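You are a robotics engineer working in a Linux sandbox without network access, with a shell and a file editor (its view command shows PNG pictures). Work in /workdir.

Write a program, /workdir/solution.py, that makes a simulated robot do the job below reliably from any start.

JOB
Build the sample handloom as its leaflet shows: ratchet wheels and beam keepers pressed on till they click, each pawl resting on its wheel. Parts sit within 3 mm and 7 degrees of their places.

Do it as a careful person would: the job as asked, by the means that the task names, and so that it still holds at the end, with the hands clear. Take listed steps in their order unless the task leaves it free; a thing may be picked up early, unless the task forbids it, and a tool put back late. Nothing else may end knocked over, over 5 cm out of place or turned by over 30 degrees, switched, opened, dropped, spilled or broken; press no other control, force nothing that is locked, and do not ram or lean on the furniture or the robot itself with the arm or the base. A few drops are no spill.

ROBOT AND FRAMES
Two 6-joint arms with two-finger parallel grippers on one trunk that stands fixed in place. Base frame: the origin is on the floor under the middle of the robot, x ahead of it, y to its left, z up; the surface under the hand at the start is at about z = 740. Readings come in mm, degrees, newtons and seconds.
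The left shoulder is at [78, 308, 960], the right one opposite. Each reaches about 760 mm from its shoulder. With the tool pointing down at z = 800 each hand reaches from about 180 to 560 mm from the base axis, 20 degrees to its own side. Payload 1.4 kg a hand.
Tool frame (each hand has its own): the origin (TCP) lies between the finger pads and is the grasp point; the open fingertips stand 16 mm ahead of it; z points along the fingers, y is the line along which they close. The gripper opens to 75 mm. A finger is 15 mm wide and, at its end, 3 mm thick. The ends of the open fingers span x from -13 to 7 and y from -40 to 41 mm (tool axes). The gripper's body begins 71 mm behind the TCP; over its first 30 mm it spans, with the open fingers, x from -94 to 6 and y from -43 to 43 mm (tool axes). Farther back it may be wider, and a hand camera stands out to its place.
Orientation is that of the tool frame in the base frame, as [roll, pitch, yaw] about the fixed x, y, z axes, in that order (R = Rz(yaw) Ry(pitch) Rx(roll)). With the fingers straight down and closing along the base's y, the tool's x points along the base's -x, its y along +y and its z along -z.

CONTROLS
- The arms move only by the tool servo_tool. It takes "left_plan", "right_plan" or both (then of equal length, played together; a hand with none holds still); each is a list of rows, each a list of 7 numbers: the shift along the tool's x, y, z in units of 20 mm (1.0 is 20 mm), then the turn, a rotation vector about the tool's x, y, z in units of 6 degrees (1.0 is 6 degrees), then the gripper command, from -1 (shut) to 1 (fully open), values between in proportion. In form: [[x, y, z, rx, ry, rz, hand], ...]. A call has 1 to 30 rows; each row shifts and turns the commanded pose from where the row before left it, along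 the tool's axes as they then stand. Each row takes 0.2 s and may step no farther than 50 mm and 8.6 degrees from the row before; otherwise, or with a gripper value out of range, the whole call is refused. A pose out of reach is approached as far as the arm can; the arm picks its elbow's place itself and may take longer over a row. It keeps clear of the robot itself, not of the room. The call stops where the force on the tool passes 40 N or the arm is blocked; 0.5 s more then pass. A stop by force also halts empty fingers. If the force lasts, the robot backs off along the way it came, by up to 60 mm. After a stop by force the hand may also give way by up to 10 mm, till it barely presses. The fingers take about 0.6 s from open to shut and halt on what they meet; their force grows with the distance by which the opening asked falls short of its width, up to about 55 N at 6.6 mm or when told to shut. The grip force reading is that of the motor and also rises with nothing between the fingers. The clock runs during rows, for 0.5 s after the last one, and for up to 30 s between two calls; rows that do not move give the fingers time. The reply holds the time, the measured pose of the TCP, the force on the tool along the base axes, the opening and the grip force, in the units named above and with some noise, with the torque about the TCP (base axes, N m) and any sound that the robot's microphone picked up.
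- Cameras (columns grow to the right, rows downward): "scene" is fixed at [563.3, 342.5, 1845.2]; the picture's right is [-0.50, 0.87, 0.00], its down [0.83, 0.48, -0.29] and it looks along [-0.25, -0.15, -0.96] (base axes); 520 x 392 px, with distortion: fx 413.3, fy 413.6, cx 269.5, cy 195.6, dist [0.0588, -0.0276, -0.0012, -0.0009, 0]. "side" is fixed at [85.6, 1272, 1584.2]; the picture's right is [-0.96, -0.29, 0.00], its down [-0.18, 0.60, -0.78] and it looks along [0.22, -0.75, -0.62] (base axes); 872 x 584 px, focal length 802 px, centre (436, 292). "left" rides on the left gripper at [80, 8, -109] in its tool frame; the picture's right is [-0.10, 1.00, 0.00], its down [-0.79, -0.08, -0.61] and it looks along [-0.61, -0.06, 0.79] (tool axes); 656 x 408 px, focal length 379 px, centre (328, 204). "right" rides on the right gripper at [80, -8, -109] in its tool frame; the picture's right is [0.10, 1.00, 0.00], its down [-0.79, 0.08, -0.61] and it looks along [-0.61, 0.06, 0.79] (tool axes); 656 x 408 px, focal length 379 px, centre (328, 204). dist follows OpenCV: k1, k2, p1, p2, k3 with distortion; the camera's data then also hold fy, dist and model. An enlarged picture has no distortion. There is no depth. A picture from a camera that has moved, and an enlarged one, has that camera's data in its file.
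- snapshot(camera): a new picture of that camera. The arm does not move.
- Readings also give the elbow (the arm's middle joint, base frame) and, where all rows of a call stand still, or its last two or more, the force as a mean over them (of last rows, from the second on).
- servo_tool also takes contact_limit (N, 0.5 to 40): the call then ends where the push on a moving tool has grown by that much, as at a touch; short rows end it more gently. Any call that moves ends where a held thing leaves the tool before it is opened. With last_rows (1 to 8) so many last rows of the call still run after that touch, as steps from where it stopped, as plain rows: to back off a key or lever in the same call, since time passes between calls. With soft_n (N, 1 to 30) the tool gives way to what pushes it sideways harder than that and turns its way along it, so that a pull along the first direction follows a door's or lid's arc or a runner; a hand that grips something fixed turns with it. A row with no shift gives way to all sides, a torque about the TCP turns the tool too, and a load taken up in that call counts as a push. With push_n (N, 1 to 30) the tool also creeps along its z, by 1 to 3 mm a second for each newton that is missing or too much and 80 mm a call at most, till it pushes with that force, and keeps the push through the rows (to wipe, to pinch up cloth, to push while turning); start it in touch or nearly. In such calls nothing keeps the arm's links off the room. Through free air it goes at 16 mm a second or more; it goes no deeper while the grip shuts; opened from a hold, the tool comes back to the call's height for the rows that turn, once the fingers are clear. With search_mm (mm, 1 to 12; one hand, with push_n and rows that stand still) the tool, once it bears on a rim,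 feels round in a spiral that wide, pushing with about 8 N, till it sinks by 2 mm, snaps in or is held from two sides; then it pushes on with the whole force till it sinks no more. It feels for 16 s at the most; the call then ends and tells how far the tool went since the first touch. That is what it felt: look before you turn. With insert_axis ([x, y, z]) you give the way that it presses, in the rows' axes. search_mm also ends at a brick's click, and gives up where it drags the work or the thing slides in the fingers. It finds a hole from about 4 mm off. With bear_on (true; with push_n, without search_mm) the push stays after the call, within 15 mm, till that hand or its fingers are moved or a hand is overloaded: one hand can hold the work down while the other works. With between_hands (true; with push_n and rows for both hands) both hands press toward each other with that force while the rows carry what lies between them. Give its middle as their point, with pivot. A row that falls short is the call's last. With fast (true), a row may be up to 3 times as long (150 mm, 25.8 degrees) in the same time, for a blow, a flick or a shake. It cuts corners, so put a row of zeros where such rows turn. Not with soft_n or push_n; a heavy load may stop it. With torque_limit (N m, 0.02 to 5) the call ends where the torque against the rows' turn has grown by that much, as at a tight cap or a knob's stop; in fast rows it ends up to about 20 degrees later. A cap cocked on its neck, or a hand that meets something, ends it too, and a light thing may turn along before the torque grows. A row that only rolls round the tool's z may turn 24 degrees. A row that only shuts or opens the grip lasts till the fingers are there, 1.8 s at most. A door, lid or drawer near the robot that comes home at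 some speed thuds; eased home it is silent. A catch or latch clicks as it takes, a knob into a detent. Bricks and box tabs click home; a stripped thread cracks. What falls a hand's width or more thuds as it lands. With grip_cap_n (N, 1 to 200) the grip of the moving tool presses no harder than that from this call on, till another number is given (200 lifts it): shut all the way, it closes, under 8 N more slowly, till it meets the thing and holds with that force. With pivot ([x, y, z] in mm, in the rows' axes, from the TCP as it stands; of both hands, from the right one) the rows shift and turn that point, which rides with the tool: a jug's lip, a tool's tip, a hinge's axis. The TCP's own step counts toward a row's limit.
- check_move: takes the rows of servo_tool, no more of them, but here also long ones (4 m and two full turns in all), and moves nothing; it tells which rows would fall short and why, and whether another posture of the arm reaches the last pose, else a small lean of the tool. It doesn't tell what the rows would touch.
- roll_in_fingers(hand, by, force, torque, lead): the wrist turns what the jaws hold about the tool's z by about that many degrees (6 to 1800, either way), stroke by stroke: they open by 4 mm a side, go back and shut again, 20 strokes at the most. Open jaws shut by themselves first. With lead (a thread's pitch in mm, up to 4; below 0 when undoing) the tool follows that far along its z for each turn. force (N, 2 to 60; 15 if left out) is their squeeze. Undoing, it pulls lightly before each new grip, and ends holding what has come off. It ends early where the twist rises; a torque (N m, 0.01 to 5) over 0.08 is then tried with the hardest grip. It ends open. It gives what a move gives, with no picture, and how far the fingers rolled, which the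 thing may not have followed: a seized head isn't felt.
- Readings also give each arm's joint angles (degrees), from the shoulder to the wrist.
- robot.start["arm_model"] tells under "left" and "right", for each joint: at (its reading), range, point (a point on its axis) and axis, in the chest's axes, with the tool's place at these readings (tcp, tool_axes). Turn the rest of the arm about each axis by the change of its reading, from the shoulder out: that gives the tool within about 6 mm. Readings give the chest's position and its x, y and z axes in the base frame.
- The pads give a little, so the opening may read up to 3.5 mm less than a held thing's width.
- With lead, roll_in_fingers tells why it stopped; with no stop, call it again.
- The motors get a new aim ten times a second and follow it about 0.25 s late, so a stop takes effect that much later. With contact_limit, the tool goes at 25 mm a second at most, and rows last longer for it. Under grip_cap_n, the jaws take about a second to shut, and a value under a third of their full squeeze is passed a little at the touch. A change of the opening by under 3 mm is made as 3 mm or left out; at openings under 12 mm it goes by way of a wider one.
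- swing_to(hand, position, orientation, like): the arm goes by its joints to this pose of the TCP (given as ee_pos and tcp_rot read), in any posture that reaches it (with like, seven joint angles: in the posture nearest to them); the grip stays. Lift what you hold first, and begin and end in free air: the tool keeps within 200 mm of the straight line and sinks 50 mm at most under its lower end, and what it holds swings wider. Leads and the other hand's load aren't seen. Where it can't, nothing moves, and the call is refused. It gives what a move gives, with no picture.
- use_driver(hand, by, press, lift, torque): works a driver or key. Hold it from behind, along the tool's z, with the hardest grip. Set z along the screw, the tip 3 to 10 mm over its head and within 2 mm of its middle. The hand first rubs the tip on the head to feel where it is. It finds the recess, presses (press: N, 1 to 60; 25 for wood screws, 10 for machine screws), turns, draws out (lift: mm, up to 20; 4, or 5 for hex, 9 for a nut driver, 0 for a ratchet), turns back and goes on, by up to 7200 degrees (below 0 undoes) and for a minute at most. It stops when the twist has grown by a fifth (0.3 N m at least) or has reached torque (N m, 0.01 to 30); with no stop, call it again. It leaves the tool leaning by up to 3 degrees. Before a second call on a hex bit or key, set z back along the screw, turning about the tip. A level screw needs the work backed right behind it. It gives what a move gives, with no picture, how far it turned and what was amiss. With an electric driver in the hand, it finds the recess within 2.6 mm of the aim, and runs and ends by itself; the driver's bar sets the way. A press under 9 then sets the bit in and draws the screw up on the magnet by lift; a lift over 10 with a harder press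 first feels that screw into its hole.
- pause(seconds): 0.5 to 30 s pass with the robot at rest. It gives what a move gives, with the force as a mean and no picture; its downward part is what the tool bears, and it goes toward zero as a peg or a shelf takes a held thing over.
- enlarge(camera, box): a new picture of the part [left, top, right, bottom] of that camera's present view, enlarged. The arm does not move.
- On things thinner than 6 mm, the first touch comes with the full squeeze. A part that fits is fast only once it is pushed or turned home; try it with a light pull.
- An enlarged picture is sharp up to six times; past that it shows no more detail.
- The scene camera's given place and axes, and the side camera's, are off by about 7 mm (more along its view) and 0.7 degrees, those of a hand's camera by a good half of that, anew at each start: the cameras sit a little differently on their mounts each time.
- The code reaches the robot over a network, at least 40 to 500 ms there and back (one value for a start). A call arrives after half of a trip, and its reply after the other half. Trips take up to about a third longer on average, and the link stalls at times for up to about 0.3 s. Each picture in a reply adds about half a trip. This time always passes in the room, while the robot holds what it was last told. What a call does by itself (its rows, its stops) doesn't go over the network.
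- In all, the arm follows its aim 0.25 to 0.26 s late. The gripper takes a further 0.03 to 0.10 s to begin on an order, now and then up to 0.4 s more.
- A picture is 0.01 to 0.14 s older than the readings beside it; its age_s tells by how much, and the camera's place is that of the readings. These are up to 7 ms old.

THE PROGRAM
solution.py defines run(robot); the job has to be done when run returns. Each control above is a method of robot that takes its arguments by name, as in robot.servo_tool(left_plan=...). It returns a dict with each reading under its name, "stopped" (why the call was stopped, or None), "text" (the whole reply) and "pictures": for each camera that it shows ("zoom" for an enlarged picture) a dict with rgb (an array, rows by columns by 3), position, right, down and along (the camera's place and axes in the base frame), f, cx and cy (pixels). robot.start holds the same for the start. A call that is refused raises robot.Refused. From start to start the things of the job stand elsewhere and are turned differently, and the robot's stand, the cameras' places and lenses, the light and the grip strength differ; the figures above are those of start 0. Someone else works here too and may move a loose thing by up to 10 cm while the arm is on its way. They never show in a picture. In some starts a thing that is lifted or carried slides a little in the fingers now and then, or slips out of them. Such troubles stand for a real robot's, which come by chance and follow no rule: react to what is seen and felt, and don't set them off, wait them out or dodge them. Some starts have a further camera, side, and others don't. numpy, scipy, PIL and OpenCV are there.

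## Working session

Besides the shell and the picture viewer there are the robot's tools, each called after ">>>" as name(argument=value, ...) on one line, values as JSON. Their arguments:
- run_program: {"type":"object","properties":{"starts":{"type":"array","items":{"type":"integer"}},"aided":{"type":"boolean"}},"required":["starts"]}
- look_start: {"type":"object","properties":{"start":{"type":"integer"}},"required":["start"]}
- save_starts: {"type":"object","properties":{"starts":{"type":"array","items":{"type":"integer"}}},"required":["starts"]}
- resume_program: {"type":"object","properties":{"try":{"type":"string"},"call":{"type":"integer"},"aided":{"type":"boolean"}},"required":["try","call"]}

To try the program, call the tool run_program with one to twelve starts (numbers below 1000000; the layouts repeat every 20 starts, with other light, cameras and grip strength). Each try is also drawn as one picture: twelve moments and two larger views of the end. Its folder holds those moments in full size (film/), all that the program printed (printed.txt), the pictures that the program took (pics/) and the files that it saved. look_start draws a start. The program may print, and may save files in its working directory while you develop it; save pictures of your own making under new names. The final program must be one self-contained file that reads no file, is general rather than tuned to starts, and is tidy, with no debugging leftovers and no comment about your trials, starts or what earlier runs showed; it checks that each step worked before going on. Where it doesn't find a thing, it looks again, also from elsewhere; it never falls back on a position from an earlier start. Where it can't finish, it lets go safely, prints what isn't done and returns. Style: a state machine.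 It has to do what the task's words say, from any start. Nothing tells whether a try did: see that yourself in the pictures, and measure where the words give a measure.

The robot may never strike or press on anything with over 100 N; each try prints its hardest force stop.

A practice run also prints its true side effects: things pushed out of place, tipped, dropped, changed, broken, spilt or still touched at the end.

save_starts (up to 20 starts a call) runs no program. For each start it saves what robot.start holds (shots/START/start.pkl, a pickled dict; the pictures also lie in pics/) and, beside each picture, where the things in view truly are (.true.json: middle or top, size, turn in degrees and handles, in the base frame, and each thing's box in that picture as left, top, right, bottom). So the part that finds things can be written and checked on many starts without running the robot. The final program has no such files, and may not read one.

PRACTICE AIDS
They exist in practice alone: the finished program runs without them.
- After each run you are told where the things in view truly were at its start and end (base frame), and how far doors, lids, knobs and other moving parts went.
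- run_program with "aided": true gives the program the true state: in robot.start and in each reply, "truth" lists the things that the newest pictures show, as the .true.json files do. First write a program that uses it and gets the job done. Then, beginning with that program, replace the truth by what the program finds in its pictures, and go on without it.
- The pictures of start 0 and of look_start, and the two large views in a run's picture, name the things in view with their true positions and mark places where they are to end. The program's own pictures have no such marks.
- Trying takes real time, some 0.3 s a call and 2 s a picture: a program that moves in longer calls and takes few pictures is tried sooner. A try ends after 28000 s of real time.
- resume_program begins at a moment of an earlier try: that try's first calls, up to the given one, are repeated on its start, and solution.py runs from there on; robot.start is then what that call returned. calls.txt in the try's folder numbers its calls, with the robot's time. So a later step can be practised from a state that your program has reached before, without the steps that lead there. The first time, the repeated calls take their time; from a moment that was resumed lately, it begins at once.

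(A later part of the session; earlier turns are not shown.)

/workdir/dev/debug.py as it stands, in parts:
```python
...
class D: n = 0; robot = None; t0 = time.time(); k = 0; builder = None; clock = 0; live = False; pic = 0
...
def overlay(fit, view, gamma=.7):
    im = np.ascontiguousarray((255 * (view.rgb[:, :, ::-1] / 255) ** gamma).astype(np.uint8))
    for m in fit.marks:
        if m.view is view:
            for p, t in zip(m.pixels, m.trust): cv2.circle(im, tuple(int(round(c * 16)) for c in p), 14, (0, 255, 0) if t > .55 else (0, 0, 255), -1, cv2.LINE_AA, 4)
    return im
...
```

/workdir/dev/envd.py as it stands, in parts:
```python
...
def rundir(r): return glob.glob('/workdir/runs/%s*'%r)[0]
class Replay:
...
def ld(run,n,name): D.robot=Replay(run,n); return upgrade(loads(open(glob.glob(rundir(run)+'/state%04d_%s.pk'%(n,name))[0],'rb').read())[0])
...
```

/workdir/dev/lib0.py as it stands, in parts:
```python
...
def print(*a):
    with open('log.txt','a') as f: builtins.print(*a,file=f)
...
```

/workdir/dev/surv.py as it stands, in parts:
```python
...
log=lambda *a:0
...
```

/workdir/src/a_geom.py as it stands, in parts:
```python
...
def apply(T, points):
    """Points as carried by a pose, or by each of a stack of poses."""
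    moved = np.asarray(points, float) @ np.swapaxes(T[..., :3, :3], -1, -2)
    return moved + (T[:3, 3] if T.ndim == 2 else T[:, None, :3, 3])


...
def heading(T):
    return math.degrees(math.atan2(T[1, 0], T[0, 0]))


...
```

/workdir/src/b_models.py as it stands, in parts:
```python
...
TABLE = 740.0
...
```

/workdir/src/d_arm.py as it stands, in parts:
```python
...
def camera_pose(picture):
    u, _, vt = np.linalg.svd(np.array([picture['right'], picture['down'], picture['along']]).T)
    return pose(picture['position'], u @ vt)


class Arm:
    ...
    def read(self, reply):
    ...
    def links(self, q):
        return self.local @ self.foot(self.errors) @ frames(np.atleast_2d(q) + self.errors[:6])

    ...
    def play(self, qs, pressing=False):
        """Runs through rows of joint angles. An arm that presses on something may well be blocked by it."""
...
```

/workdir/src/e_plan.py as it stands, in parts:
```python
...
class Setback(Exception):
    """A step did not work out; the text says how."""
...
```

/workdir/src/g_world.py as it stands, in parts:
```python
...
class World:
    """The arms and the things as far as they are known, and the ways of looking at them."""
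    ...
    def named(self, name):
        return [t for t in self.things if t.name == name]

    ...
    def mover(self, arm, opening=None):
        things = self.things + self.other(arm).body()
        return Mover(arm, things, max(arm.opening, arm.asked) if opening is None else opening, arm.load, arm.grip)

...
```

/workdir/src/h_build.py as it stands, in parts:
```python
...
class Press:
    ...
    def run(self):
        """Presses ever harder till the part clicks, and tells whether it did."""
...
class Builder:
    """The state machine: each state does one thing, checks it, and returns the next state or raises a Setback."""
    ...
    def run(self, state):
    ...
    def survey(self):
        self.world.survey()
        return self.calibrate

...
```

```bash
cd /workdir && cat > dev/x12.py <<'E'
P_DROP = {'side': .35, 'post': .3, 'rail': .35, 'beam': .35, 'wheel': .2, 'keeper': .06, 'pawl': .2, 'heddle': .6, 'shuttle': .25}
def EXPERIMENT(b, name):
    rng = np.random.default_rng(int(D.robot.start['pictures']['scene']['rgb'].sum()) % 100000)
    due = {p: ('lift' if rng.random() < .4 else 'travel') for p in b.places if rng.random() < P_DROP[p.kind.split()[-1]]}
    log('INJECT', [(p.kind, v) for p, v in due.items()])
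    def drop(arm):
        due.pop(b.place); asked, load = arm.asked, arm.load
        log('   SETBACK INJECTED', load.name, load.T[:3, 3], 'up', load.T[2, :3])
        arm.asked = min(arm.opening + 24, 75.); arm.play(np.tile(arm.aim, (5, 1)))
        arm.asked = asked; arm.play(np.tile(arm.aim, (3, 1))); arm.aim = arm.q
        raise Setback('injected')
    lift, travel = Builder.lift, World.travel
    def lift2(s, arm):
        lift(s, arm)
        if due.get(b.place) == 'lift': drop(arm)
    def travel2(s, arm, q):
        if arm.load and due.get(b.place) == 'travel':
            rows = s.mover(arm).rows(arm.aim, q)
            low = apply(arm.links(rows)[3] @ arm.grip, arm.load.shape.corners)[:, :, 2].min(1)
            ok = np.flatnonzero(low < TABLE + 150)
            if len(ok):
                arm.watching = False; arm.play(rows[:rng.choice(ok) + 1]); drop(arm)
        travel(s, arm, q)
    Builder.lift, World.travel = lift2, travel2
    b.run(getattr(b, name))
E
python3 dev/mk.py exp=dev/x12.py "stop=s.setbacks>5" && cat dev/surv.py | head -30
```

```text
2812 lines
exec(open('dev/envd.py').read())
log=lambda *a:0
ims=[]
for s in range(20):
    R=FakeRobot(s); w=World(R); p=R.start['pictures']['scene']; v=View(undist(p),camT(p)); W=true_kit(s); out=[]; t0=time.time()
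    for name, yaws in (('fittings tray', range(0, 360, 8)), ('base', range(0, 180, 8)),('frame tray', range(0, 360, 8)), ('leaflet', range(-48, 49, 8))):
        try:
            w.find_big(v,name,yaws); T=w.named(name)[0].T; tr=[t for t in W if t.name==name]
            e=(T[:2,3]-tr[0].T[:2,3],(heading(T)-heading(tr[0].T)+90)%180-90 if name=='base' else heading(T)-heading(tr[0].T)) if tr else (T[:2,3]-w.base.T[:2,3],heading(T))
            out.append('%4d %4d %4d'%(*e[0],e[1]))
        except Setback as e: out.append('      --      ')
    print(s,' | '.join(out),'%.1f'%(time.time()-t0),flush=True)
    ims.append(hulls(v,w.holders+w.named('leaflet'),gamma=1))
grid(ims,5,w=390)
```

```bash
cd /workdir && cat > dev/t.py <<'E'
exec(open('/workdir/dev/envd.py').read())
import glob
D.quiet=True
for d in sorted(glob.glob('/workdir/runs/051_start*')):
    r=os.path.basename(d)
    n=int(os.path.basename(glob.glob(d+'/state*_survey.pk')[0])[5:9]); m=int(os.path.basename(glob.glob(d+'/state*_calibrate.pk')[0])[5:9])
    old=ld(r,m,'calibrate').world; w=ld(r,n,'survey').world; t0=time.time(); w.survey()
    print(r[9:],' | '.join('%s %.1f %.2f'%(t.T[:2,3]-o.T[:2,3],heading(t.T)-heading(o.T),D.fit.support[t]) for t,o in zip(w.holders+w.named('leaflet'),old.holders+old.named('leaflet'))),'%.0fs'%(time.time()-t0))
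E
python3 dev/t.py
```

```text
72 [-0.2 -3.5] -0.1 0.90 | [0.1 0.3] -0.1 0.91 | [ 0.4 -0.4] -0.1 0.87 | [-0.  -0.2] -0.0 0.88 9s
73 [ 0.3 -3.4] -0.1 0.94 | [-0.1  0.3] 0.0 0.99 | [-0.2 -0.3] -0.0 0.81 | [ 0.2 -0. ] 0.0 0.93 8s
77 [-0.1  1. ] 0.1 0.89 | [-0.1  0.5] 0.0 0.99 | [-0.1  0.2] 0.0 0.84 | [-0.2  0.4] 0.0 0.90 6s
78 [0.2 1.1] -0.1 0.94 | [0.3 0.1] -0.0 0.92 | [ 0.4 -0.4] -0.0 0.91 | [0.4 0.1] -0.0 0.97 7s
79 [-0.2  0.3] -0.0 0.88 | [-0.  -0.1] -0.0 0.91 | [ 0.1 -0.6] 0.0 0.83 | [-0.  -0.3] -0.0 0.90 7s
86 [ 0.7 22.8] -0.1 0.90 | [ 0.5 21.8] -0.0 0.93 | [ 0.8 21.1] -0.0 0.91 | [ 1.  21.6] -0.0 0.89 7s
87 [-0.3 -4. ] 0.0 0.86 | [ 0. -0.] -0.0 0.93 | [ 0.1 -0.5] -0.0 0.88 | [-0.  -0.1] -0.0 0.99 6s
89 [-0.   0.3] -0.0 0.88 | [-0.   0.1] -0.0 0.95 | [ 0.  -0.3] -0.0 0.82 | [-0.1  0.1] 0.0 0.94 6s
95 [ 0.7 -2.2] 0.3 0.92 | [0.5 1.3] 0.0 0.90 | [0.2 0.3] 0.0 0.71 | [-0.4  1.5] 0.0 0.77 7s
96 [-0.1 -2.7] 0.0 0.95 | [0.1 1.3] -0.0 0.91 | [0.2 0.8] -0.1 0.88 | [-2.3 -1.1] 0.7 0.98 6s
98 [ 0.  -3.7] -0.0 0.90 | [-0.   0.2] -0.0 0.96 | [ 0.1 -0.2] -0.0 0.80 | [-0.  -0.1] -0.0 0.93 6s
99 [0.6 6.2] -0.2 0.96 | [0.5 9.7] 0.0 0.97 | [0.8 9. ] -0.0 0.90 | [1.2 9.2] 0.1 0.88 6s
```

```bash
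cd /workdir && cat > dev/t.py <<'E'
exec(open('/workdir/dev/envd.py').read())
import glob
D.quiet=True
for d in sorted(glob.glob('/workdir/runs/051_start*')):
    r=os.path.basename(d)
    f=sorted(glob.glob(d+'/state*_choose.pk'))[-1]; n=int(os.path.basename(f)[5:9]); w=ld(r,n,'choose').world
    print(r[9:],*[a.errors[6:9] for a in w.arms], w.overhead[:3,3]-camera_pose(Replay(r).start['pictures']['scene'])[:3,3])
r='051_start86'; n=int(os.path.basename(glob.glob(rundir(r)+'/state*_survey.pk')[0])[5:9]); w=ld(r,n,'survey').world; w.survey()
print(D.fit.support[w.trunk],D.fit.count[w.trunk], w.overhead[:3,3]-camera_pose(Replay(r).start['pictures']['scene'])[:3,3])
v=D.fit.marks[0].view
cv2.imwrite('v/a.png',cv2.resize(overlay(D.fit,v),None,fx=2,fy=2))
E
python3 dev/t.py; sed -n 1,12p runs/051_start86/log.txt | cut -c1-250 | tail -3; grep -n "trunk" runs/051_start86/log.txt | head -2 | cut -c1-300
```

```text
72 [-11.3   3.5   0.5] [-12.    9.   -3.6] [15.9 17.8  3. ]
73 [-19.2   6.1   3.3] [-9.2 10.  -2.8] [14.8  5.  24.5]
77 [ 9.3  6.7 -1.9] [-12.    3.6  -4.1] [20.3  3.1 -0.3]
78 [-3.6  8.5 -2.5] [ 8.1  2.9 -7.4] [9.4 7.3 2.6]
79 [-5.9  6.7 -0.8] [-9.1  6.3 -2.5] [-3.5 11.1 -1.7]
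86 [  0.2 -14.4   0.3] [ -3.8 -16.2  -7.3] [ 8.9 -8.6 17.3]
87 [-0.9  5.4 -2.5] [-24.6   4.   -3.5] [ 2.5  4.8 -8.7]
89 [-0.3  6.6  0.2] [-0.9  3.3 -2.6] [10.9  8.7 -2.6]
95 [-6.3  1.5 -1.2] [-26.7   4.2   0. ] [-23.9  -1.  -11.1]
96 [-10.3  -9.3   2.4] [-10.4  -6.5   1.4] [-12.7 -10.3 -18.8]
98 [-3.5  9.2 -4.3] [ 7.1  7.9 -5. ] [20.   5.4 -2.2]
99 [-3.7 -3.5 -1.3] [-5.8 -1.4 -3. ] [ 6.  -4.1 22. ]
0.7291666666666666 192 [ 3.  12.5 13.9]
5    fit 8  sc 82 cam [ 0. -0.  0.] 0.0 | base 0.90/259 [ 1.2 -0.8 -7.9] 0.3 0.1s
5    fit 9  sc 212 cam [ 0. -0.  0.] 0.0 | frame tray 0.87/261 [  2.6  -0.4 -13. ] 0.9 | plain side 0.83/112 [  1.2  -0.  -13.9] 0.9 | pinned side 0.83/122  | rail 0.90/50  | rail 0.96/50  | heddle 1.00/51  | post 1.00/13  | post 1.00/29  0.9s
5    fit 10  sc 122 cam [ 0. -0.  0.] 0.0 | frame tray 0.67/263 [ 1.2  1.9 -9.1] 1.0 | plain side 0.34/116 [-0.7  1.7 -9.2] 1.0 | pinned side 0.19/123  | rail 0.57/68  | rail 0.34/68  | heddle 0.37/70  | post 0.35/26  | post 0.00/24  0.7s
19:8    fit 17  sc 859 cam [ 8.9 -8.6 17.3] 0.8 | fittings tray 0.79/785 [-3.9 -1.9  0. ] 0.1 | base 0.93/913 [-2.7 -0.6 -0. ] 0.1 | frame tray 0.85/764  | leaflet 0.94/190  | trunk 0.70/195  4.5s
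```

View /workdir/v/a.png

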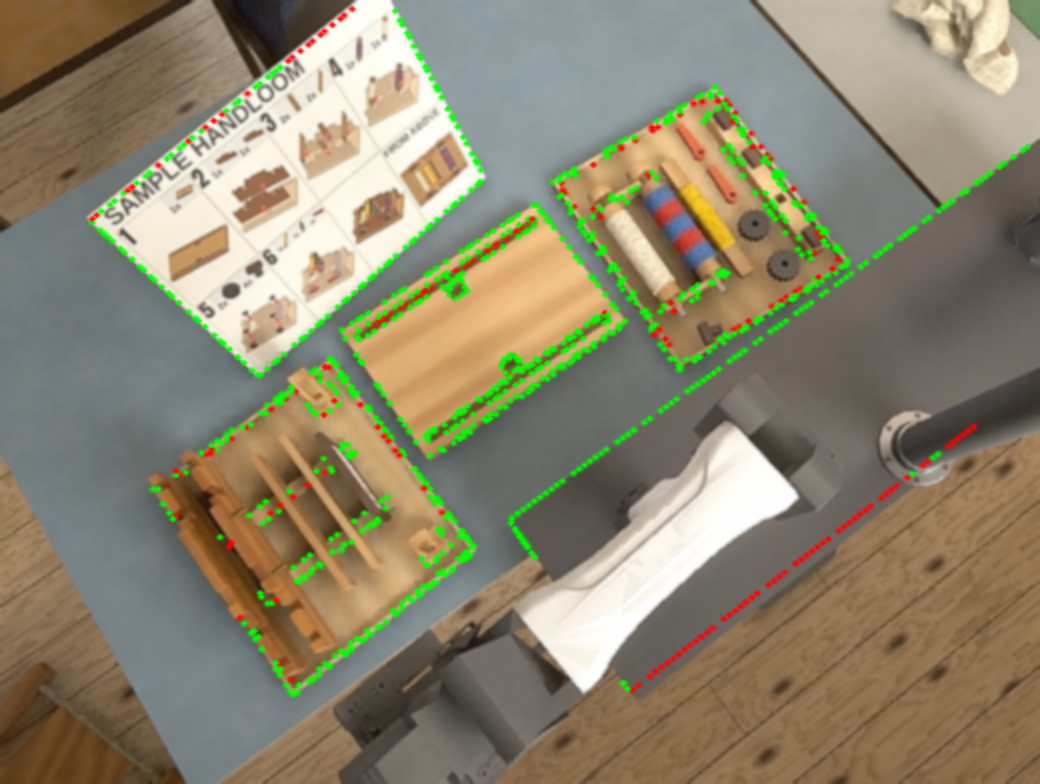

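>>> run_program(starts=[98,100,101,102,103,105,107,108,110,111,114,116])

```text
start 98: the program ran to its end; ended at 2150 s after 1808 calls; force stops 0; side effects: none; picture: runs/052_start98/film.png
truly, at the start (base frame, mm): loom base middle [333.0, 317.0, 751.0], turned -83.0 degrees; pinned loom side middle [360.0, 712.0, 801.0], turned -2.0 degrees; cross rail middle [359.0, 664.0, 771.0], turned -2.0 degrees; cloth beam middle [329.0, 85.0, 772.0], turned -88.0 degrees; pawl middle [365.0, -76.0, 751.0], turned 2.0 degrees; heddle post middle [234.0, 559.0, 804.0], turned -92.0 degrees; plain loom side middle [362.0, 766.0, 801.0], turned -2.0 degrees; cross rail middle [358.0, 622.0, 771.0], turned -2.0 degrees; warp beam middle [331.0, 21.0, 772.0], turned -88.0 degrees; pawl middle [442.0, -74.0, 751.0], turned 2.0 degrees; heddle post middle [478.0, 552.0, 804.0], turned -92.0 degrees; heddle middle [356.0, 580.0, 794.0], turned -2.0 degrees; sample shuttle middle [332.0, -27.0, 755.0], turned -88.0 degrees; beam keeper middle [198.0, -139.0, 759.0], turned 0.0 degrees; beam keeper middle [300.0, -126.0, 764.0], turned 2.0 degrees; beam keeper middle [370.0, -124.0, 764.0], turned 2.0 degrees
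truly, at the end (base frame, mm): loom base middle [335.0, 282.0, 751.0], turned -92.0 degrees; pinned loom side middle [430.0, 278.0, 800.0], turned 88.0 degrees; cross rail middle [331.0, 153.0, 814.0], turned -2.0 degrees; cloth beam middle [330.0, 78.0, 772.0], turned -89.0 degrees; pawl middle [363.0, -83.0, 751.0], turned 1.0 degrees; heddle post middle [271.0, 284.0, 800.0], turned 88.0 degrees; plain loom side middle [251.0, 284.0, 800.0], turned 88.0 degrees; cross rail middle [373.0, 387.0, 767.0], turned 84.0 degrees; warp beam middle [331.0, 14.0, 772.0], turned -89.0 degrees; pawl middle [441.0, -83.0, 751.0], turned 1.0 degrees; heddle post middle [399.0, 280.0, 800.0], turned -92.0 degrees; heddle middle [271.0, 607.0, 794.0], turned 0.0 degrees; sample shuttle middle [331.0, -34.0, 755.0], turned -89.0 degrees; beam keeper middle [194.0, -144.0, 753.0], turned 0.0 degrees; beam keeper middle [297.0, -133.0, 764.0], turned 0.0 degrees; beam keeper middle [367.0, -132.0, 764.0], turned 0.0 degrees
Setback: injected.
Setback: the rail is not in the fingers as it was.
Setback: the fingers missed the rail.
Setback: the rail does not go in with this grip.
Setback: the rail does not go in with this grip.
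Setback: the left arm was stopped: stopped in row 6 (left hand): the held thing left the tool; the commanded pose is now the measured one.
Setback: there is no way to bring the rail to its place.

start 100: the program ran to its end; ended at 292 s after 125 calls; force stops 0; side effects: none; picture: runs/052_start100/film.png
truly, at the start (base frame, mm): loom base middle [345.0, 172.0, 751.0], turned -89.0 degrees; pinned loom side middle [328.0, 560.0, 801.0], turned 3.0 degrees; cross rail middle [330.0, 512.0, 771.0], turned 3.0 degrees; cloth beam middle [358.0, -59.0, 772.0], turned -93.0 degrees; pawl middle [380.0, -223.0, 751.0], turned -3.0 degrees; heddle post middle [215.0, 397.0, 804.0], turned -87.0 degrees; plain loom side middle [325.0, 614.0, 801.0], turned 3.0 degrees; cross rail middle [333.0, 470.0, 771.0], turned 3.0 degrees; warp beam middle [355.0, -123.0, 772.0], turned -93.0 degrees; pawl middle [458.0, -227.0, 751.0], turned -3.0 degrees; heddle post middle [459.0, 411.0, 804.0], turned -87.0 degrees; heddle middle [335.0, 428.0, 794.0], turned 3.0 degrees; sample shuttle middle [352.0, -171.0, 755.0], turned -93.0 degrees; beam keeper middle [201.0, -278.0, 760.0], turned 171.0 degrees; beam keeper middle [312.0, -267.0, 764.0], turned -3.0 degrees; beam keeper middle [356.0, -289.0, 765.0], turned -3.0 degrees
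truly, at the end (base frame, mm): loom base middle [345.0, 172.0, 751.0], turned -89.0 degrees; pinned loom side middle [328.0, 560.0, 801.0], turned 3.0 degrees; cross rail middle [330.0, 512.0, 771.0], turned 3.0 degrees; cloth beam middle [358.0, -59.0, 772.0], turned -93.0 degrees; pawl middle [380.0, -223.0, 751.0], turned -3.0 degrees; heddle post middle [215.0, 397.0, 804.0], turned -87.0 degrees; plain loom side middle [484.0, 175.0, 759.0], turned -90.0 degrees; cross rail middle [333.0, 470.0, 771.0], turned 3.0 degrees; warp beam middle [355.0, -123.0, 772.0], turned -93.0 degrees; pawl middle [458.0, -227.0, 751.0], turned -3.0 degrees; heddle post middle [459.0, 411.0, 804.0], turned -87.0 degrees; heddle middle [335.0, 428.0, 794.0], turned 3.0 degrees; sample shuttle middle [352.0, -171.0, 755.0], turned -93.0 degrees; beam keeper middle [201.0, -278.0, 760.0], turned 171.0 degrees; beam keeper middle [312.0, -267.0, 764.0], turned -3.0 degrees; beam keeper middle [356.0, -289.0, 765.0], turned -3.0 degrees
Setback: injected.
Setback: the plain side is not in the fingers as it was.
Setback: the right arm was stopped: stopped in row 1 (left hand): the held thing left the tool; the commanded pose is now the measured one.
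Setback: there is no way to bring the plain side to its place.
Setback: there is no way to bring the plain side to its place.
Setback: there is no way to bring the plain side to its place.

start 101: the program ran to its end; ended at 2396 s after 1605 calls; force stops 0; side effects: none; picture: runs/052_start101/film.png
truly, at the start (base frame, mm): loom base middle [432.0, 161.0, 751.0], turned -87.0 degrees; pinned loom side middle [383.0, 554.0, 801.0], turned -3.0 degrees; cross rail middle [380.0, 506.0, 771.0], turned -3.0 degrees; cloth beam middle [366.0, -73.0, 772.0], turned -85.0 degrees; pawl middle [410.0, -232.0, 751.0], turned 5.0 degrees; heddle post middle [253.0, 405.0, 804.0], turned -93.0 degrees; plain loom side middle [386.0, 608.0, 801.0], turned -3.0 degrees; cross rail middle [378.0, 464.0, 771.0], turned -3.0 degrees; warp beam middle [371.0, -137.0, 772.0], turned -85.0 degrees; pawl middle [488.0, -226.0, 751.0], turned 5.0 degrees; heddle post middle [496.0, 392.0, 804.0], turned -93.0 degrees; heddle middle [376.0, 422.0, 794.0], turned -3.0 degrees; sample shuttle middle [375.0, -185.0, 755.0], turned -85.0 degrees; beam keeper middle [278.0, -292.0, 764.0], turned 5.0 degrees; beam keeper middle [348.0, -286.0, 764.0], turned 5.0 degrees; beam keeper middle [528.0, -278.0, 760.0], turned 84.0 degrees
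truly, at the end (base frame, mm): loom base middle [432.0, 161.0, 751.0], turned -87.0 degrees; pinned loom side middle [337.0, 157.0, 800.0], turned -87.0 degrees; cross rail middle [425.0, 289.0, 814.0], turned 3.0 degrees; cloth beam middle [429.0, 246.0, 803.0], turned -87.0 degrees; pawl middle [328.0, 221.0, 831.0], turned 93.0 degrees; heddle post middle [496.0, 165.0, 800.0], turned -87.0 degrees; plain loom side middle [517.0, 165.0, 800.0], turned -87.0 degrees; cross rail middle [438.0, 33.0, 814.0], turned 3.0 degrees; warp beam middle [437.0, 77.0, 803.0], turned -87.0 degrees; pawl middle [336.0, 91.0, 830.0], turned -87.0 degrees; heddle post middle [368.0, 157.0, 800.0], turned 93.0 degrees; heddle middle [432.0, 161.0, 830.0], turned 3.0 degrees; sample shuttle middle [431.0, 197.0, 851.0], turned 93.0 degrees; beam keeper middle [343.0, 242.0, 826.0], turned 93.0 degrees; beam keeper middle [351.0, 72.0, 826.0], turned 93.0 degrees; beam keeper middle [513.0, 250.0, 826.0], turned 93.0 degrees
Setback: injected.
Setback: injected.
Setback: the keeper is not where it was.
Setback: injected.
The loom is built.

start 102: the program ran to its end; ended at 2434 s after 1652 calls; force stops 0; side effects: none; picture: runs/052_start102/film.png
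truly, at the start (base frame, mm): loom base middle [451.0, 114.0, 751.0], turned -93.0 degrees; pinned loom side middle [428.0, 505.0, 801.0], turned 6.0 degrees; cross rail middle [433.0, 457.0, 771.0], turned 6.0 degrees; cloth beam middle [451.0, -128.0, 772.0], turned -90.0 degrees; pawl middle [481.0, -290.0, 751.0], turned 0.0 degrees; heddle post middle [322.0, 338.0, 804.0], turned -84.0 degrees; plain loom side middle [423.0, 559.0, 801.0], turned 6.0 degrees; cross rail middle [437.0, 416.0, 771.0], turned 6.0 degrees; warp beam middle [451.0, -192.0, 772.0], turned -90.0 degrees; pawl middle [559.0, -290.0, 751.0], turned 0.0 degrees; heddle post middle [565.0, 362.0, 804.0], turned -84.0 degrees; heddle middle [441.0, 374.0, 794.0], turned 6.0 degrees; sample shuttle middle [450.0, -240.0, 755.0], turned -90.0 degrees; beam keeper middle [345.0, -338.0, 764.0], turned 0.0 degrees; beam keeper middle [415.0, -338.0, 764.0], turned 0.0 degrees; beam keeper middle [596.0, -335.0, 760.0], turned 72.0 degrees
truly, at the end (base frame, mm): loom base middle [452.0, 114.0, 751.0], turned -93.0 degrees; pinned loom side middle [356.0, 119.0, 800.0], turned -93.0 degrees; cross rail middle [457.0, 242.0, 814.0], turned -3.0 degrees; cloth beam middle [456.0, 199.0, 803.0], turned -93.0 degrees; pawl middle [354.0, 184.0, 830.0], turned 87.0 degrees; heddle post middle [516.0, 111.0, 800.0], turned -93.0 degrees; plain loom side middle [536.0, 111.0, 800.0], turned -93.0 degrees; cross rail middle [445.0, -13.0, 814.0], turned -3.0 degrees; warp beam middle [448.0, 29.0, 803.0], turned -93.0 degrees; pawl middle [348.0, 54.0, 830.0], turned -93.0 degrees; heddle post middle [388.0, 117.0, 800.0], turned 87.0 degrees; heddle middle [452.0, 113.0, 830.0], turned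 -3.0 degrees; sample shuttle middle [454.0, 149.0, 851.0], turned -93.0 degrees; beam keeper middle [370.0, 203.0, 826.0], turned -92.0 degrees; beam keeper middle [363.0, 34.0, 826.0], turned 88.0 degrees; beam keeper middle [540.0, 196.0, 826.0], turned 87.0 degrees
Setback: injected.
Setback: injected.
Setback: the keeper is not where it was.
Setback: injected.
Setback: injected.
Setback: injected.
The loom is built.

start 103: the program ran to its end; ended at 945 s after 571 calls; force stops 0; side effects: none; picture: runs/052_start103/film.png
truly, at the start (base frame, mm): loom base middle [343.0, 245.0, 751.0], turned -175.0 degrees; pinned loom side middle [336.0, 660.0, 801.0], turned -9.0 degrees; cross rail middle [328.0, 612.0, 771.0], turned -9.0 degrees; cloth beam middle [375.0, 45.0, 772.0], turned -98.0 degrees; pawl middle [384.0, -120.0, 751.0], turned -8.0 degrees; heddle post middle [190.0, 526.0, 804.0], turned -99.0 degrees; plain loom side middle [345.0, 713.0, 801.0], turned -9.0 degrees; cross rail middle [321.0, 571.0, 771.0], turned -9.0 degrees; warp beam middle [367.0, -18.0, 772.0], turned -98.0 degrees; pawl middle [462.0, -130.0, 751.0], turned -8.0 degrees; heddle post middle [431.0, 486.0, 804.0], turned -99.0 degrees; heddle middle [314.0, 530.0, 794.0], turned -9.0 degrees; sample shuttle middle [360.0, -66.0, 755.0], turned -98.0 degrees; beam keeper middle [243.0, -149.0, 764.0], turned -8.0 degrees; beam keeper middle [313.0, -158.0, 764.0], turned -8.0 degrees; beam keeper middle [382.0, -168.0, 764.0], turned -8.0 degrees
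truly, at the end (base frame, mm): loom base middle [343.0, 245.0, 751.0], turned -175.0 degrees; pinned loom side middle [352.0, 150.0, 800.0], turned 5.0 degrees; cross rail middle [216.0, 233.0, 814.0], turned -85.0 degrees; cloth beam middle [375.0, 45.0, 772.0], turned -98.0 degrees; pawl middle [384.0, -120.0, 751.0], turned -8.0 degrees; heddle post middle [337.0, 308.0, 800.0], turned 5.0 degrees; plain loom side middle [336.0, 329.0, 800.0], turned 5.0 degrees; cross rail middle [320.0, 555.0, 770.0], turned -9.0 degrees; warp beam middle [367.0, -18.0, 772.0], turned -98.0 degrees; pawl middle [462.0, -130.0, 751.0], turned -8.0 degrees; heddle post middle [349.0, 181.0, 800.0], turned -174.0 degrees; heddle middle [313.0, 525.0, 794.0], turned -9.0 degrees; sample shuttle middle [360.0, -66.0, 755.0], turned -98.0 degrees; beam keeper middle [243.0, -149.0, 764.0], turned -8.0 degrees; beam keeper middle [313.0, -158.0, 764.0], turned -8.0 degrees; beam keeper middle [382.0, -168.0, 764.0], turned -8.0 degrees
Setback: injected.
Setback: injected.
Setback: there is no way to bring the rail to its place.
Setback: there is no way to bring the rail to its place.
Setback: there is no way to bring the rail to its place.
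Setback: there is no way to bring the rail to its place.
Setback: there is no way to bring the rail to its place.

start 105: the program ran to its end; ended at 787 s after 395 calls; force stops 0; side effects: none; picture: runs/052_start105/film.png
truly, at the start (base frame, mm): loom base middle [482.0, 307.0, 751.0], turned -89.0 degrees; pinned loom side middle [438.0, 687.0, 801.0], turned 2.0 degrees; cross rail middle [440.0, 639.0, 771.0], turned 2.0 degrees; cloth beam middle [423.0, 69.0, 772.0], turned -92.0 degrees; pawl middle [447.0, -94.0, 751.0], turned -2.0 degrees; heddle post middle [322.0, 527.0, 804.0], turned -88.0 degrees; plain loom side middle [436.0, 741.0, 801.0], turned 2.0 degrees; cross rail middle [441.0, 597.0, 771.0], turned 2.0 degrees; warp beam middle [421.0, 5.0, 772.0], turned -92.0 degrees; pawl middle [525.0, -96.0, 751.0], turned -2.0 degrees; heddle post middle [565.0, 535.0, 804.0], turned -88.0 degrees; heddle middle [443.0, 555.0, 794.0], turned 2.0 degrees; sample shuttle middle [418.0, -42.0, 755.0], turned -92.0 degrees; beam keeper middle [310.0, -137.0, 764.0], turned -2.0 degrees; beam keeper middle [380.0, -139.0, 764.0], turned -2.0 degrees; beam keeper middle [450.0, -142.0, 764.0], turned -2.0 degrees
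truly, at the end (base frame, mm): loom base middle [388.0, 307.0, 751.0], turned -90.0 degrees; pinned loom side middle [293.0, 306.0, 800.0], turned -90.0 degrees; cross rail middle [440.0, 639.0, 771.0], turned 2.0 degrees; cloth beam middle [423.0, 69.0, 772.0], turned -92.0 degrees; pawl middle [447.0, -94.0, 751.0], turned -2.0 degrees; heddle post middle [364.0, 231.0, 817.0], turned -24.0 degrees; plain loom side middle [473.0, 307.0, 800.0], turned -90.0 degrees; cross rail middle [441.0, 597.0, 771.0], turned 2.0 degrees; warp beam middle [421.0, 5.0, 772.0], turned -92.0 degrees; pawl middle [525.0, -96.0, 751.0], turned -2.0 degrees; heddle post middle [565.0, 535.0, 804.0], turned -88.0 degrees; heddle middle [448.0, 554.0, 794.0], turned 2.0 degrees; sample shuttle middle [418.0, -42.0, 755.0], turned -92.0 degrees; beam keeper middle [310.0, -137.0, 764.0], turned -2.0 degrees; beam keeper middle [380.0, -139.0, 764.0], turned -2.0 degrees; beam keeper middle [450.0, -142.0, 764.0], turned -2.0 degrees
Setback: injected.
Setback: injected.
Setback: there is no way to bring the post to its place.
Setback: there is no way to bring the post to its place.
Setback: there is no way to bring the post to its place.

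start 107: the program ran to its end; ended at 2121 s after 1519 calls; force stops 0; side effects: none; picture: runs/052_start107/film.png
truly, at the start (base frame, mm): loom base middle [372.0, 260.0, 751.0], turned -90.0 degrees; pinned loom side middle [330.0, 644.0, 801.0], turned 3.0 degrees; cross rail middle [332.0, 596.0, 771.0], turned 3.0 degrees; cloth beam middle [355.0, 22.0, 772.0], turned -94.0 degrees; pawl middle [374.0, -142.0, 751.0], turned -4.0 degrees; heddle post middle [215.0, 483.0, 804.0], turned -87.0 degrees; plain loom side middle [328.0, 698.0, 801.0], turned 3.0 degrees; cross rail middle [334.0, 554.0, 771.0], turned 3.0 degrees; warp beam middle [351.0, -42.0, 772.0], turned -94.0 degrees; pawl middle [452.0, -147.0, 751.0], turned -4.0 degrees; heddle post middle [459.0, 494.0, 804.0], turned -87.0 degrees; heddle middle [336.0, 512.0, 794.0], turned 3.0 degrees; sample shuttle middle [347.0, -89.0, 755.0], turned -94.0 degrees; beam keeper middle [214.0, -86.0, 753.0], turned -8.0 degrees; beam keeper middle [305.0, -185.0, 764.0], turned -4.0 degrees; beam keeper middle [375.0, -190.0, 764.0], turned -4.0 degrees
truly, at the end (base frame, mm): loom base middle [373.0, 260.0, 751.0], turned -90.0 degrees; pinned loom side middle [277.0, 260.0, 800.0], turned -90.0 degrees; cross rail middle [372.0, 388.0, 814.0], turned 0.0 degrees; cloth beam middle [373.0, 345.0, 803.0], turned -90.0 degrees; pawl middle [271.0, 325.0, 830.0], turned 90.0 degrees; heddle post middle [437.0, 260.0, 800.0], turned -90.0 degrees; plain loom side middle [457.0, 261.0, 800.0], turned -90.0 degrees; cross rail middle [372.0, 132.0, 814.0], turned 0.0 degrees; warp beam middle [373.0, 175.0, 803.0], turned -90.0 degrees; pawl middle [272.0,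 195.0, 830.0], turned -90.0 degrees; heddle post middle [309.0, 260.0, 800.0], turned 90.0 degrees; heddle middle [373.0, 260.0, 830.0], turned 0.0 degrees; sample shuttle middle [374.0, 295.0, 851.0], turned -90.0 degrees; beam keeper middle [287.0, 345.0, 826.0], turned -90.0 degrees; beam keeper middle [287.0, 175.0, 826.0], turned 90.0 degrees; beam keeper middle [457.0, 346.0, 826.0], turned 90.0 degrees
Setback: the keeper is not where it was.
The loom is built.

start 108: the program ran to its end; ended at 3001 s after 1596 calls; force stops 0; side effects: none; picture: runs/052_start108/film.png
truly, at the start (base frame, mm): loom base middle [413.0, 201.0, 751.0], turned -174.0 degrees; pinned loom side middle [352.0, 565.0, 801.0], turned 1.0 degrees; cross rail middle [353.0, 517.0, 771.0], turned 1.0 degrees; cloth beam middle [370.0, -25.0, 772.0], turned -92.0 degrees; pawl middle [395.0, -188.0, 751.0], turned -2.0 degrees; heddle post middle [233.0, 406.0, 804.0], turned -89.0 degrees; plain loom side middle [350.0, 619.0, 801.0], turned 1.0 degrees; cross rail middle [354.0, 475.0, 771.0], turned 1.0 degrees; warp beam middle [368.0, -89.0, 772.0], turned -92.0 degrees; pawl middle [473.0, -190.0, 751.0], turned -2.0 degrees; heddle post middle [477.0, 412.0, 804.0], turned -89.0 degrees; heddle middle [355.0, 433.0, 794.0], turned 1.0 degrees; sample shuttle middle [366.0, -137.0, 755.0], turned -92.0 degrees; beam keeper middle [258.0, -231.0, 764.0], turned -2.0 degrees; beam keeper middle [328.0, -234.0, 764.0], turned -2.0 degrees; beam keeper middle [560.0, -247.0, 747.0], turned -93.0 degrees
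truly, at the end (base frame, mm): loom base middle [383.0, 203.0, 751.0], turned -179.0 degrees; pinned loom side middle [385.0, 108.0, 800.0], turned 1.0 degrees; cross rail middle [255.0, 200.0, 814.0], turned -89.0 degrees; cloth beam middle [298.0, 202.0, 803.0], turned 1.0 degrees; pawl middle [320.0, 101.0, 830.0], turned -179.0 degrees; heddle post middle [382.0, 267.0, 800.0], turned 1.0 degrees; plain loom side middle [381.0, 288.0, 800.0], turned 1.0 degrees; cross rail middle [511.0, 205.0, 814.0], turned -89.0 degrees; warp beam middle [468.0, 205.0, 803.0], turned 1.0 degrees; pawl middle [450.0, 104.0, 831.0], turned 1.0 degrees; heddle post middle [385.0, 139.0, 800.0], turned -179.0 degrees; heddle middle [384.0, 203.0, 830.0], turned -89.0 degrees; sample shuttle middle [348.0, 202.0, 851.0], turned -179.0 degrees; beam keeper middle [299.0, 116.0, 826.0], turned -179.0 degrees; beam keeper middle [469.0, 120.0, 826.0], turned 1.0 degrees; beam keeper middle [296.0, 286.0, 826.0], turned -179.0 degrees
Setback: injected.
Setback: injected.
Setback: injected.
Setback: the keeper is not where it was.
Setback: injected.
Setback: the pawl is not where it was.
Setback: injected.
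The loom is built.

start 110: the program ran to its end; ended at 1081 s after 401 calls; force stops 0; side effects: none; picture: runs/052_start110/film.png
truly, at the start (base frame, mm): loom base middle [343.0, 262.0, 751.0], turned -90.0 degrees; pinned loom side middle [368.0, 643.0, 801.0], turned 0.0 degrees; cross rail middle [368.0, 595.0, 771.0], turned 0.0 degrees; cloth beam middle [353.0, 31.0, 772.0], turned -93.0 degrees; pawl middle [374.0, -133.0, 751.0], turned -3.0 degrees; heddle post middle [245.0, 488.0, 804.0], turned -90.0 degrees; plain loom side middle [368.0, 697.0, 801.0], turned 0.0 degrees; cross rail middle [368.0, 553.0, 771.0], turned 0.0 degrees; warp beam middle [349.0, -33.0, 772.0], turned -93.0 degrees; pawl middle [452.0, -137.0, 751.0], turned -3.0 degrees; heddle post middle [489.0, 487.0, 804.0], turned -90.0 degrees; heddle middle [367.0, 511.0, 794.0], turned 0.0 degrees; sample shuttle middle [346.0, -81.0, 755.0], turned -93.0 degrees; beam keeper middle [236.0, -173.0, 764.0], turned -3.0 degrees; beam keeper middle [306.0, -177.0, 764.0], turned -3.0 degrees; beam keeper middle [375.0, -181.0, 764.0], turned -3.0 degrees
truly, at the end (base frame, mm): loom base middle [343.0, 262.0, 751.0], turned -90.0 degrees; pinned loom side middle [368.0, 643.0, 801.0], turned 0.0 degrees; cross rail middle [368.0, 595.0, 771.0], turned 0.0 degrees; cloth beam middle [353.0, 31.0, 772.0], turned -93.0 degrees; pawl middle [374.0, -133.0, 751.0], turned -3.0 degrees; heddle post middle [245.0, 488.0, 804.0], turned -90.0 degrees; plain loom side middle [401.0, 735.0, 763.0], turned 0.0 degrees; cross rail middle [368.0, 553.0, 771.0], turned 0.0 degrees; warp beam middle [349.0, -33.0, 772.0], turned -93.0 degrees; pawl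 middle [452.0, -137.0, 751.0], turned -3.0 degrees; heddle post middle [489.0, 487.0, 804.0], turned -90.0 degrees; heddle middle [367.0, 511.0, 794.0], turned 0.0 degrees; sample shuttle middle [346.0, -81.0, 755.0], turned -93.0 degrees; beam keeper middle [236.0, -173.0, 764.0], turned -3.0 degrees; beam keeper middle [306.0, -177.0, 764.0], turned -3.0 degrees; beam keeper middle [375.0, -181.0, 764.0], turned -3.0 degrees
Setback: injected.
Setback: there is no way to bring the plain side to its place.
Setback: there is no way to bring the plain side to its place.
Setback: there is no way to bring the plain side to its place.
Setback: the plain side is not to be found.
Setback: the plain side is not to be found.

start 111: the program ran to its end; ended at 4632 s after 3558 calls; force stops 0; side effects: none; picture: runs/052_start111/film.png
truly, at the start (base frame, mm): loom base middle [536.0, 208.0, 751.0], turned -88.0 degrees; pinned loom side middle [462.0, 611.0, 801.0], turned 10.0 degrees; cross rail middle [470.0, 564.0, 771.0], turned 10.0 degrees; cloth beam middle [483.0, -12.0, 772.0], turned -90.0 degrees; pawl middle [513.0, -174.0, 751.0], turned 0.0 degrees; heddle post middle [368.0, 437.0, 804.0], turned -80.0 degrees; plain loom side middle [453.0, 665.0, 801.0], turned 10.0 degrees; cross rail middle [477.0, 523.0, 771.0], turned 10.0 degrees; warp beam middle [482.0, -76.0, 772.0], turned -90.0 degrees; pawl middle [591.0, -174.0, 751.0], turned 0.0 degrees; heddle post middle [609.0, 478.0, 804.0], turned -80.0 degrees; heddle middle [484.0, 481.0, 794.0], turned 10.0 degrees; sample shuttle middle [482.0, -124.0, 755.0], turned -90.0 degrees; beam keeper middle [377.0, -222.0, 764.0], turned 0.0 degrees; beam keeper middle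 [447.0, -222.0, 764.0], turned 0.0 degrees; beam keeper middle [629.0, -237.0, 760.0], turned 93.0 degrees
truly, at the end (base frame, mm): loom base middle [417.0, 205.0, 751.0], turned -88.0 degrees; pinned loom side middle [322.0, 202.0, 800.0], turned -88.0 degrees; cross rail middle [413.0, 333.0, 814.0], turned 2.0 degrees; cloth beam middle [414.0, 290.0, 803.0], turned -88.0 degrees; pawl middle [314.0, 267.0, 831.0], turned 92.0 degrees; heddle post middle [481.0, 206.0, 800.0], turned -88.0 degrees; plain loom side middle [503.0, 208.0, 801.0], turned -88.0 degrees; cross rail middle [421.0, 77.0, 814.0], turned 2.0 degrees; warp beam middle [420.0, 120.0, 803.0], turned -88.0 degrees; pawl middle [319.0, 137.0, 831.0], turned -88.0 degrees; heddle post middle [353.0, 203.0, 800.0], turned -88.0 degrees; heddle middle [372.0, 552.0, 791.0], turned 123.0 degrees; sample shuttle middle [482.0, -123.0, 755.0], turned -90.0 degrees; beam keeper middle [329.0, 287.0, 826.0], turned 92.0 degrees; beam keeper middle [335.0, 117.0, 826.0], turned 92.0 degrees; beam keeper middle [500.0, 292.0, 826.0], turned -88.0 degrees
Setback: injected.
Setback: injected.
Setback: the post is not where it was.
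Setback: injected.
Setback: the keeper is not where it was.
Setback: the keeper is not where it was.
Setback: the heddle does not go in with this grip.
Setback: the heddle does not go in with this grip.
Setback: the heddle does not go in with this grip.

start 114: the program ran to its end; ended at 1772 s after 869 calls; force stops 0; side effects: none; picture: runs/052_start114/film.png
truly, at the start (base frame, mm): loom base middle [421.0, 236.0, 751.0], turned 166.0 degrees; pinned loom side middle [419.0, 654.0, 801.0], turned 2.0 degrees; cross rail middle [421.0, 606.0, 771.0], turned 2.0 degrees; cloth beam middle [414.0, 28.0, 772.0], turned -85.0 degrees; pawl middle [458.0, -131.0, 751.0], turned 5.0 degrees; heddle post middle [303.0, 494.0, 804.0], turned -88.0 degrees; plain loom side middle [417.0, 708.0, 801.0], turned 2.0 degrees; cross rail middle [422.0, 564.0, 771.0], turned 2.0 degrees; warp beam middle [419.0, -36.0, 772.0], turned -85.0 degrees; pawl middle [535.0, -124.0, 751.0], turned 5.0 degrees; heddle post middle [546.0, 502.0, 804.0], turned -88.0 degrees; heddle middle [424.0, 522.0, 794.0], turned 2.0 degrees; sample shuttle middle [423.0, -84.0, 755.0], turned -85.0 degrees; beam keeper middle [326.0, -190.0, 764.0], turned 5.0 degrees; beam keeper middle [283.0, -7.0, 753.0], turned 18.0 degrees; beam keeper middle [465.0, -178.0, 764.0], turned 5.0 degrees
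truly, at the end (base frame, mm): loom base middle [385.0, 232.0, 751.0], turned 171.0 degrees; pinned loom side middle [370.0, 139.0, 800.0], turned -9.0 degrees; cross rail middle [441.0, 533.0, 771.0], turned -11.0 degrees; cloth beam middle [414.0, 28.0, 772.0], turned -85.0 degrees; pawl middle [458.0, -131.0, 751.0], turned 5.0 degrees; heddle post middle [343.0, 468.0, 791.0], turned -68.0 degrees; plain loom side middle [398.0, 316.0, 800.0], turned -9.0 degrees; cross rail middle [434.0, 492.0, 771.0], turned -11.0 degrees; warp beam middle [419.0, -36.0, 772.0], turned -85.0 degrees; pawl middle [535.0, -124.0, 751.0], turned 5.0 degrees; heddle post middle [542.0, 405.0, 804.0], turned -101.0 degrees; heddle middle [426.0, 447.0, 794.0], turned -11.0 degrees; sample shuttle middle [423.0, -84.0, 755.0], turned -85.0 degrees; beam keeper middle [326.0, -190.0, 764.0], turned 5.0 degrees; beam keeper middle [283.0, -7.0, 753.0], turned 18.0 degrees; beam keeper middle [465.0, -178.0, 764.0], turned 5.0 degrees
Setback: the pinned side is not where it was.
Setback: injected.
Setback: the post is not where it was.
Setback: injected.
Setback: the post is not to be found.
Setback: the post is not to be found.
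Setback: the post is not to be found.
Setback: there is no way to bring the post to its place.

start 116: the program ran to its end; ended at 1150 s after 456 calls; force stops 0; side effects: none; picture: runs/052_start116/film.png
truly, at the start (base frame, mm): loom base middle [490.0, 195.0, 751.0], turned -12.0 degrees; pinned loom side middle [498.0, 578.0, 801.0], turned -6.0 degrees; cross rail middle [493.0, 530.0, 771.0], turned -6.0 degrees; cloth beam middle [467.0, -21.0, 772.0], turned -90.0 degrees; pawl middle [496.0, -183.0, 751.0], turned 0.0 degrees; heddle post middle [360.0, 436.0, 804.0], turned -96.0 degrees; plain loom side middle [503.0, 632.0, 801.0], turned -6.0 degrees; cross rail middle [488.0, 489.0, 771.0], turned -6.0 degrees; warp beam middle [466.0, -85.0, 772.0], turned -90.0 degrees; pawl middle [574.0, -183.0, 751.0], turned 0.0 degrees; heddle post middle [603.0, 410.0, 804.0], turned -96.0 degrees; heddle middle [484.0, 447.0, 794.0], turned -6.0 degrees; sample shuttle middle [466.0, -133.0, 755.0], turned -90.0 degrees; beam keeper middle [360.0, -230.0, 764.0], turned 0.0 degrees; beam keeper middle [430.0, -231.0, 764.0], turned 0.0 degrees; beam keeper middle [339.0, -64.0, 753.0], turned -30.0 degrees
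truly, at the end (base frame, mm): loom base middle [418.0, 194.0, 751.0], turned -3.0 degrees; pinned loom side middle [499.0, 307.0, 761.0], turned 0.0 degrees; cross rail middle [493.0, 530.0, 771.0], turned -6.0 degrees; cloth beam middle [467.0, -21.0, 772.0], turned -90.0 degrees; pawl middle [496.0, -183.0, 751.0], turned 0.0 degrees; heddle post middle [360.0, 436.0, 804.0], turned -96.0 degrees; plain loom side middle [414.0, 109.0, 800.0], turned 177.0 degrees; cross rail middle [488.0, 489.0, 771.0], turned -6.0 degrees; warp beam middle [466.0, -85.0, 772.0], turned -90.0 degrees; pawl middle [574.0, -183.0, 751.0], turned 0.0 degrees; heddle post middle [603.0, 410.0, 804.0], turned -96.0 degrees; heddle middle [484.0, 447.0, 794.0], turned -6.0 degrees; sample shuttle middle [466.0, -133.0, 755.0], turned -90.0 degrees; beam keeper middle [360.0, -230.0, 764.0], turned 0.0 degrees; beam keeper middle [430.0, -231.0, 764.0], turned 0.0 degrees; beam keeper middle [339.0, -64.0, 753.0], turned -30.0 degrees
Setback: injected.
Setback: injected.
Setback: there is no way to bring the pinned side to its place.
Setback: there is no way to bring the pinned side to its place.
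Setback: there is no way to bring the pinned side to its place.
Setback: the pinned side is not to be found.
Setback: there is no way to bring the pinned side to its place.
```

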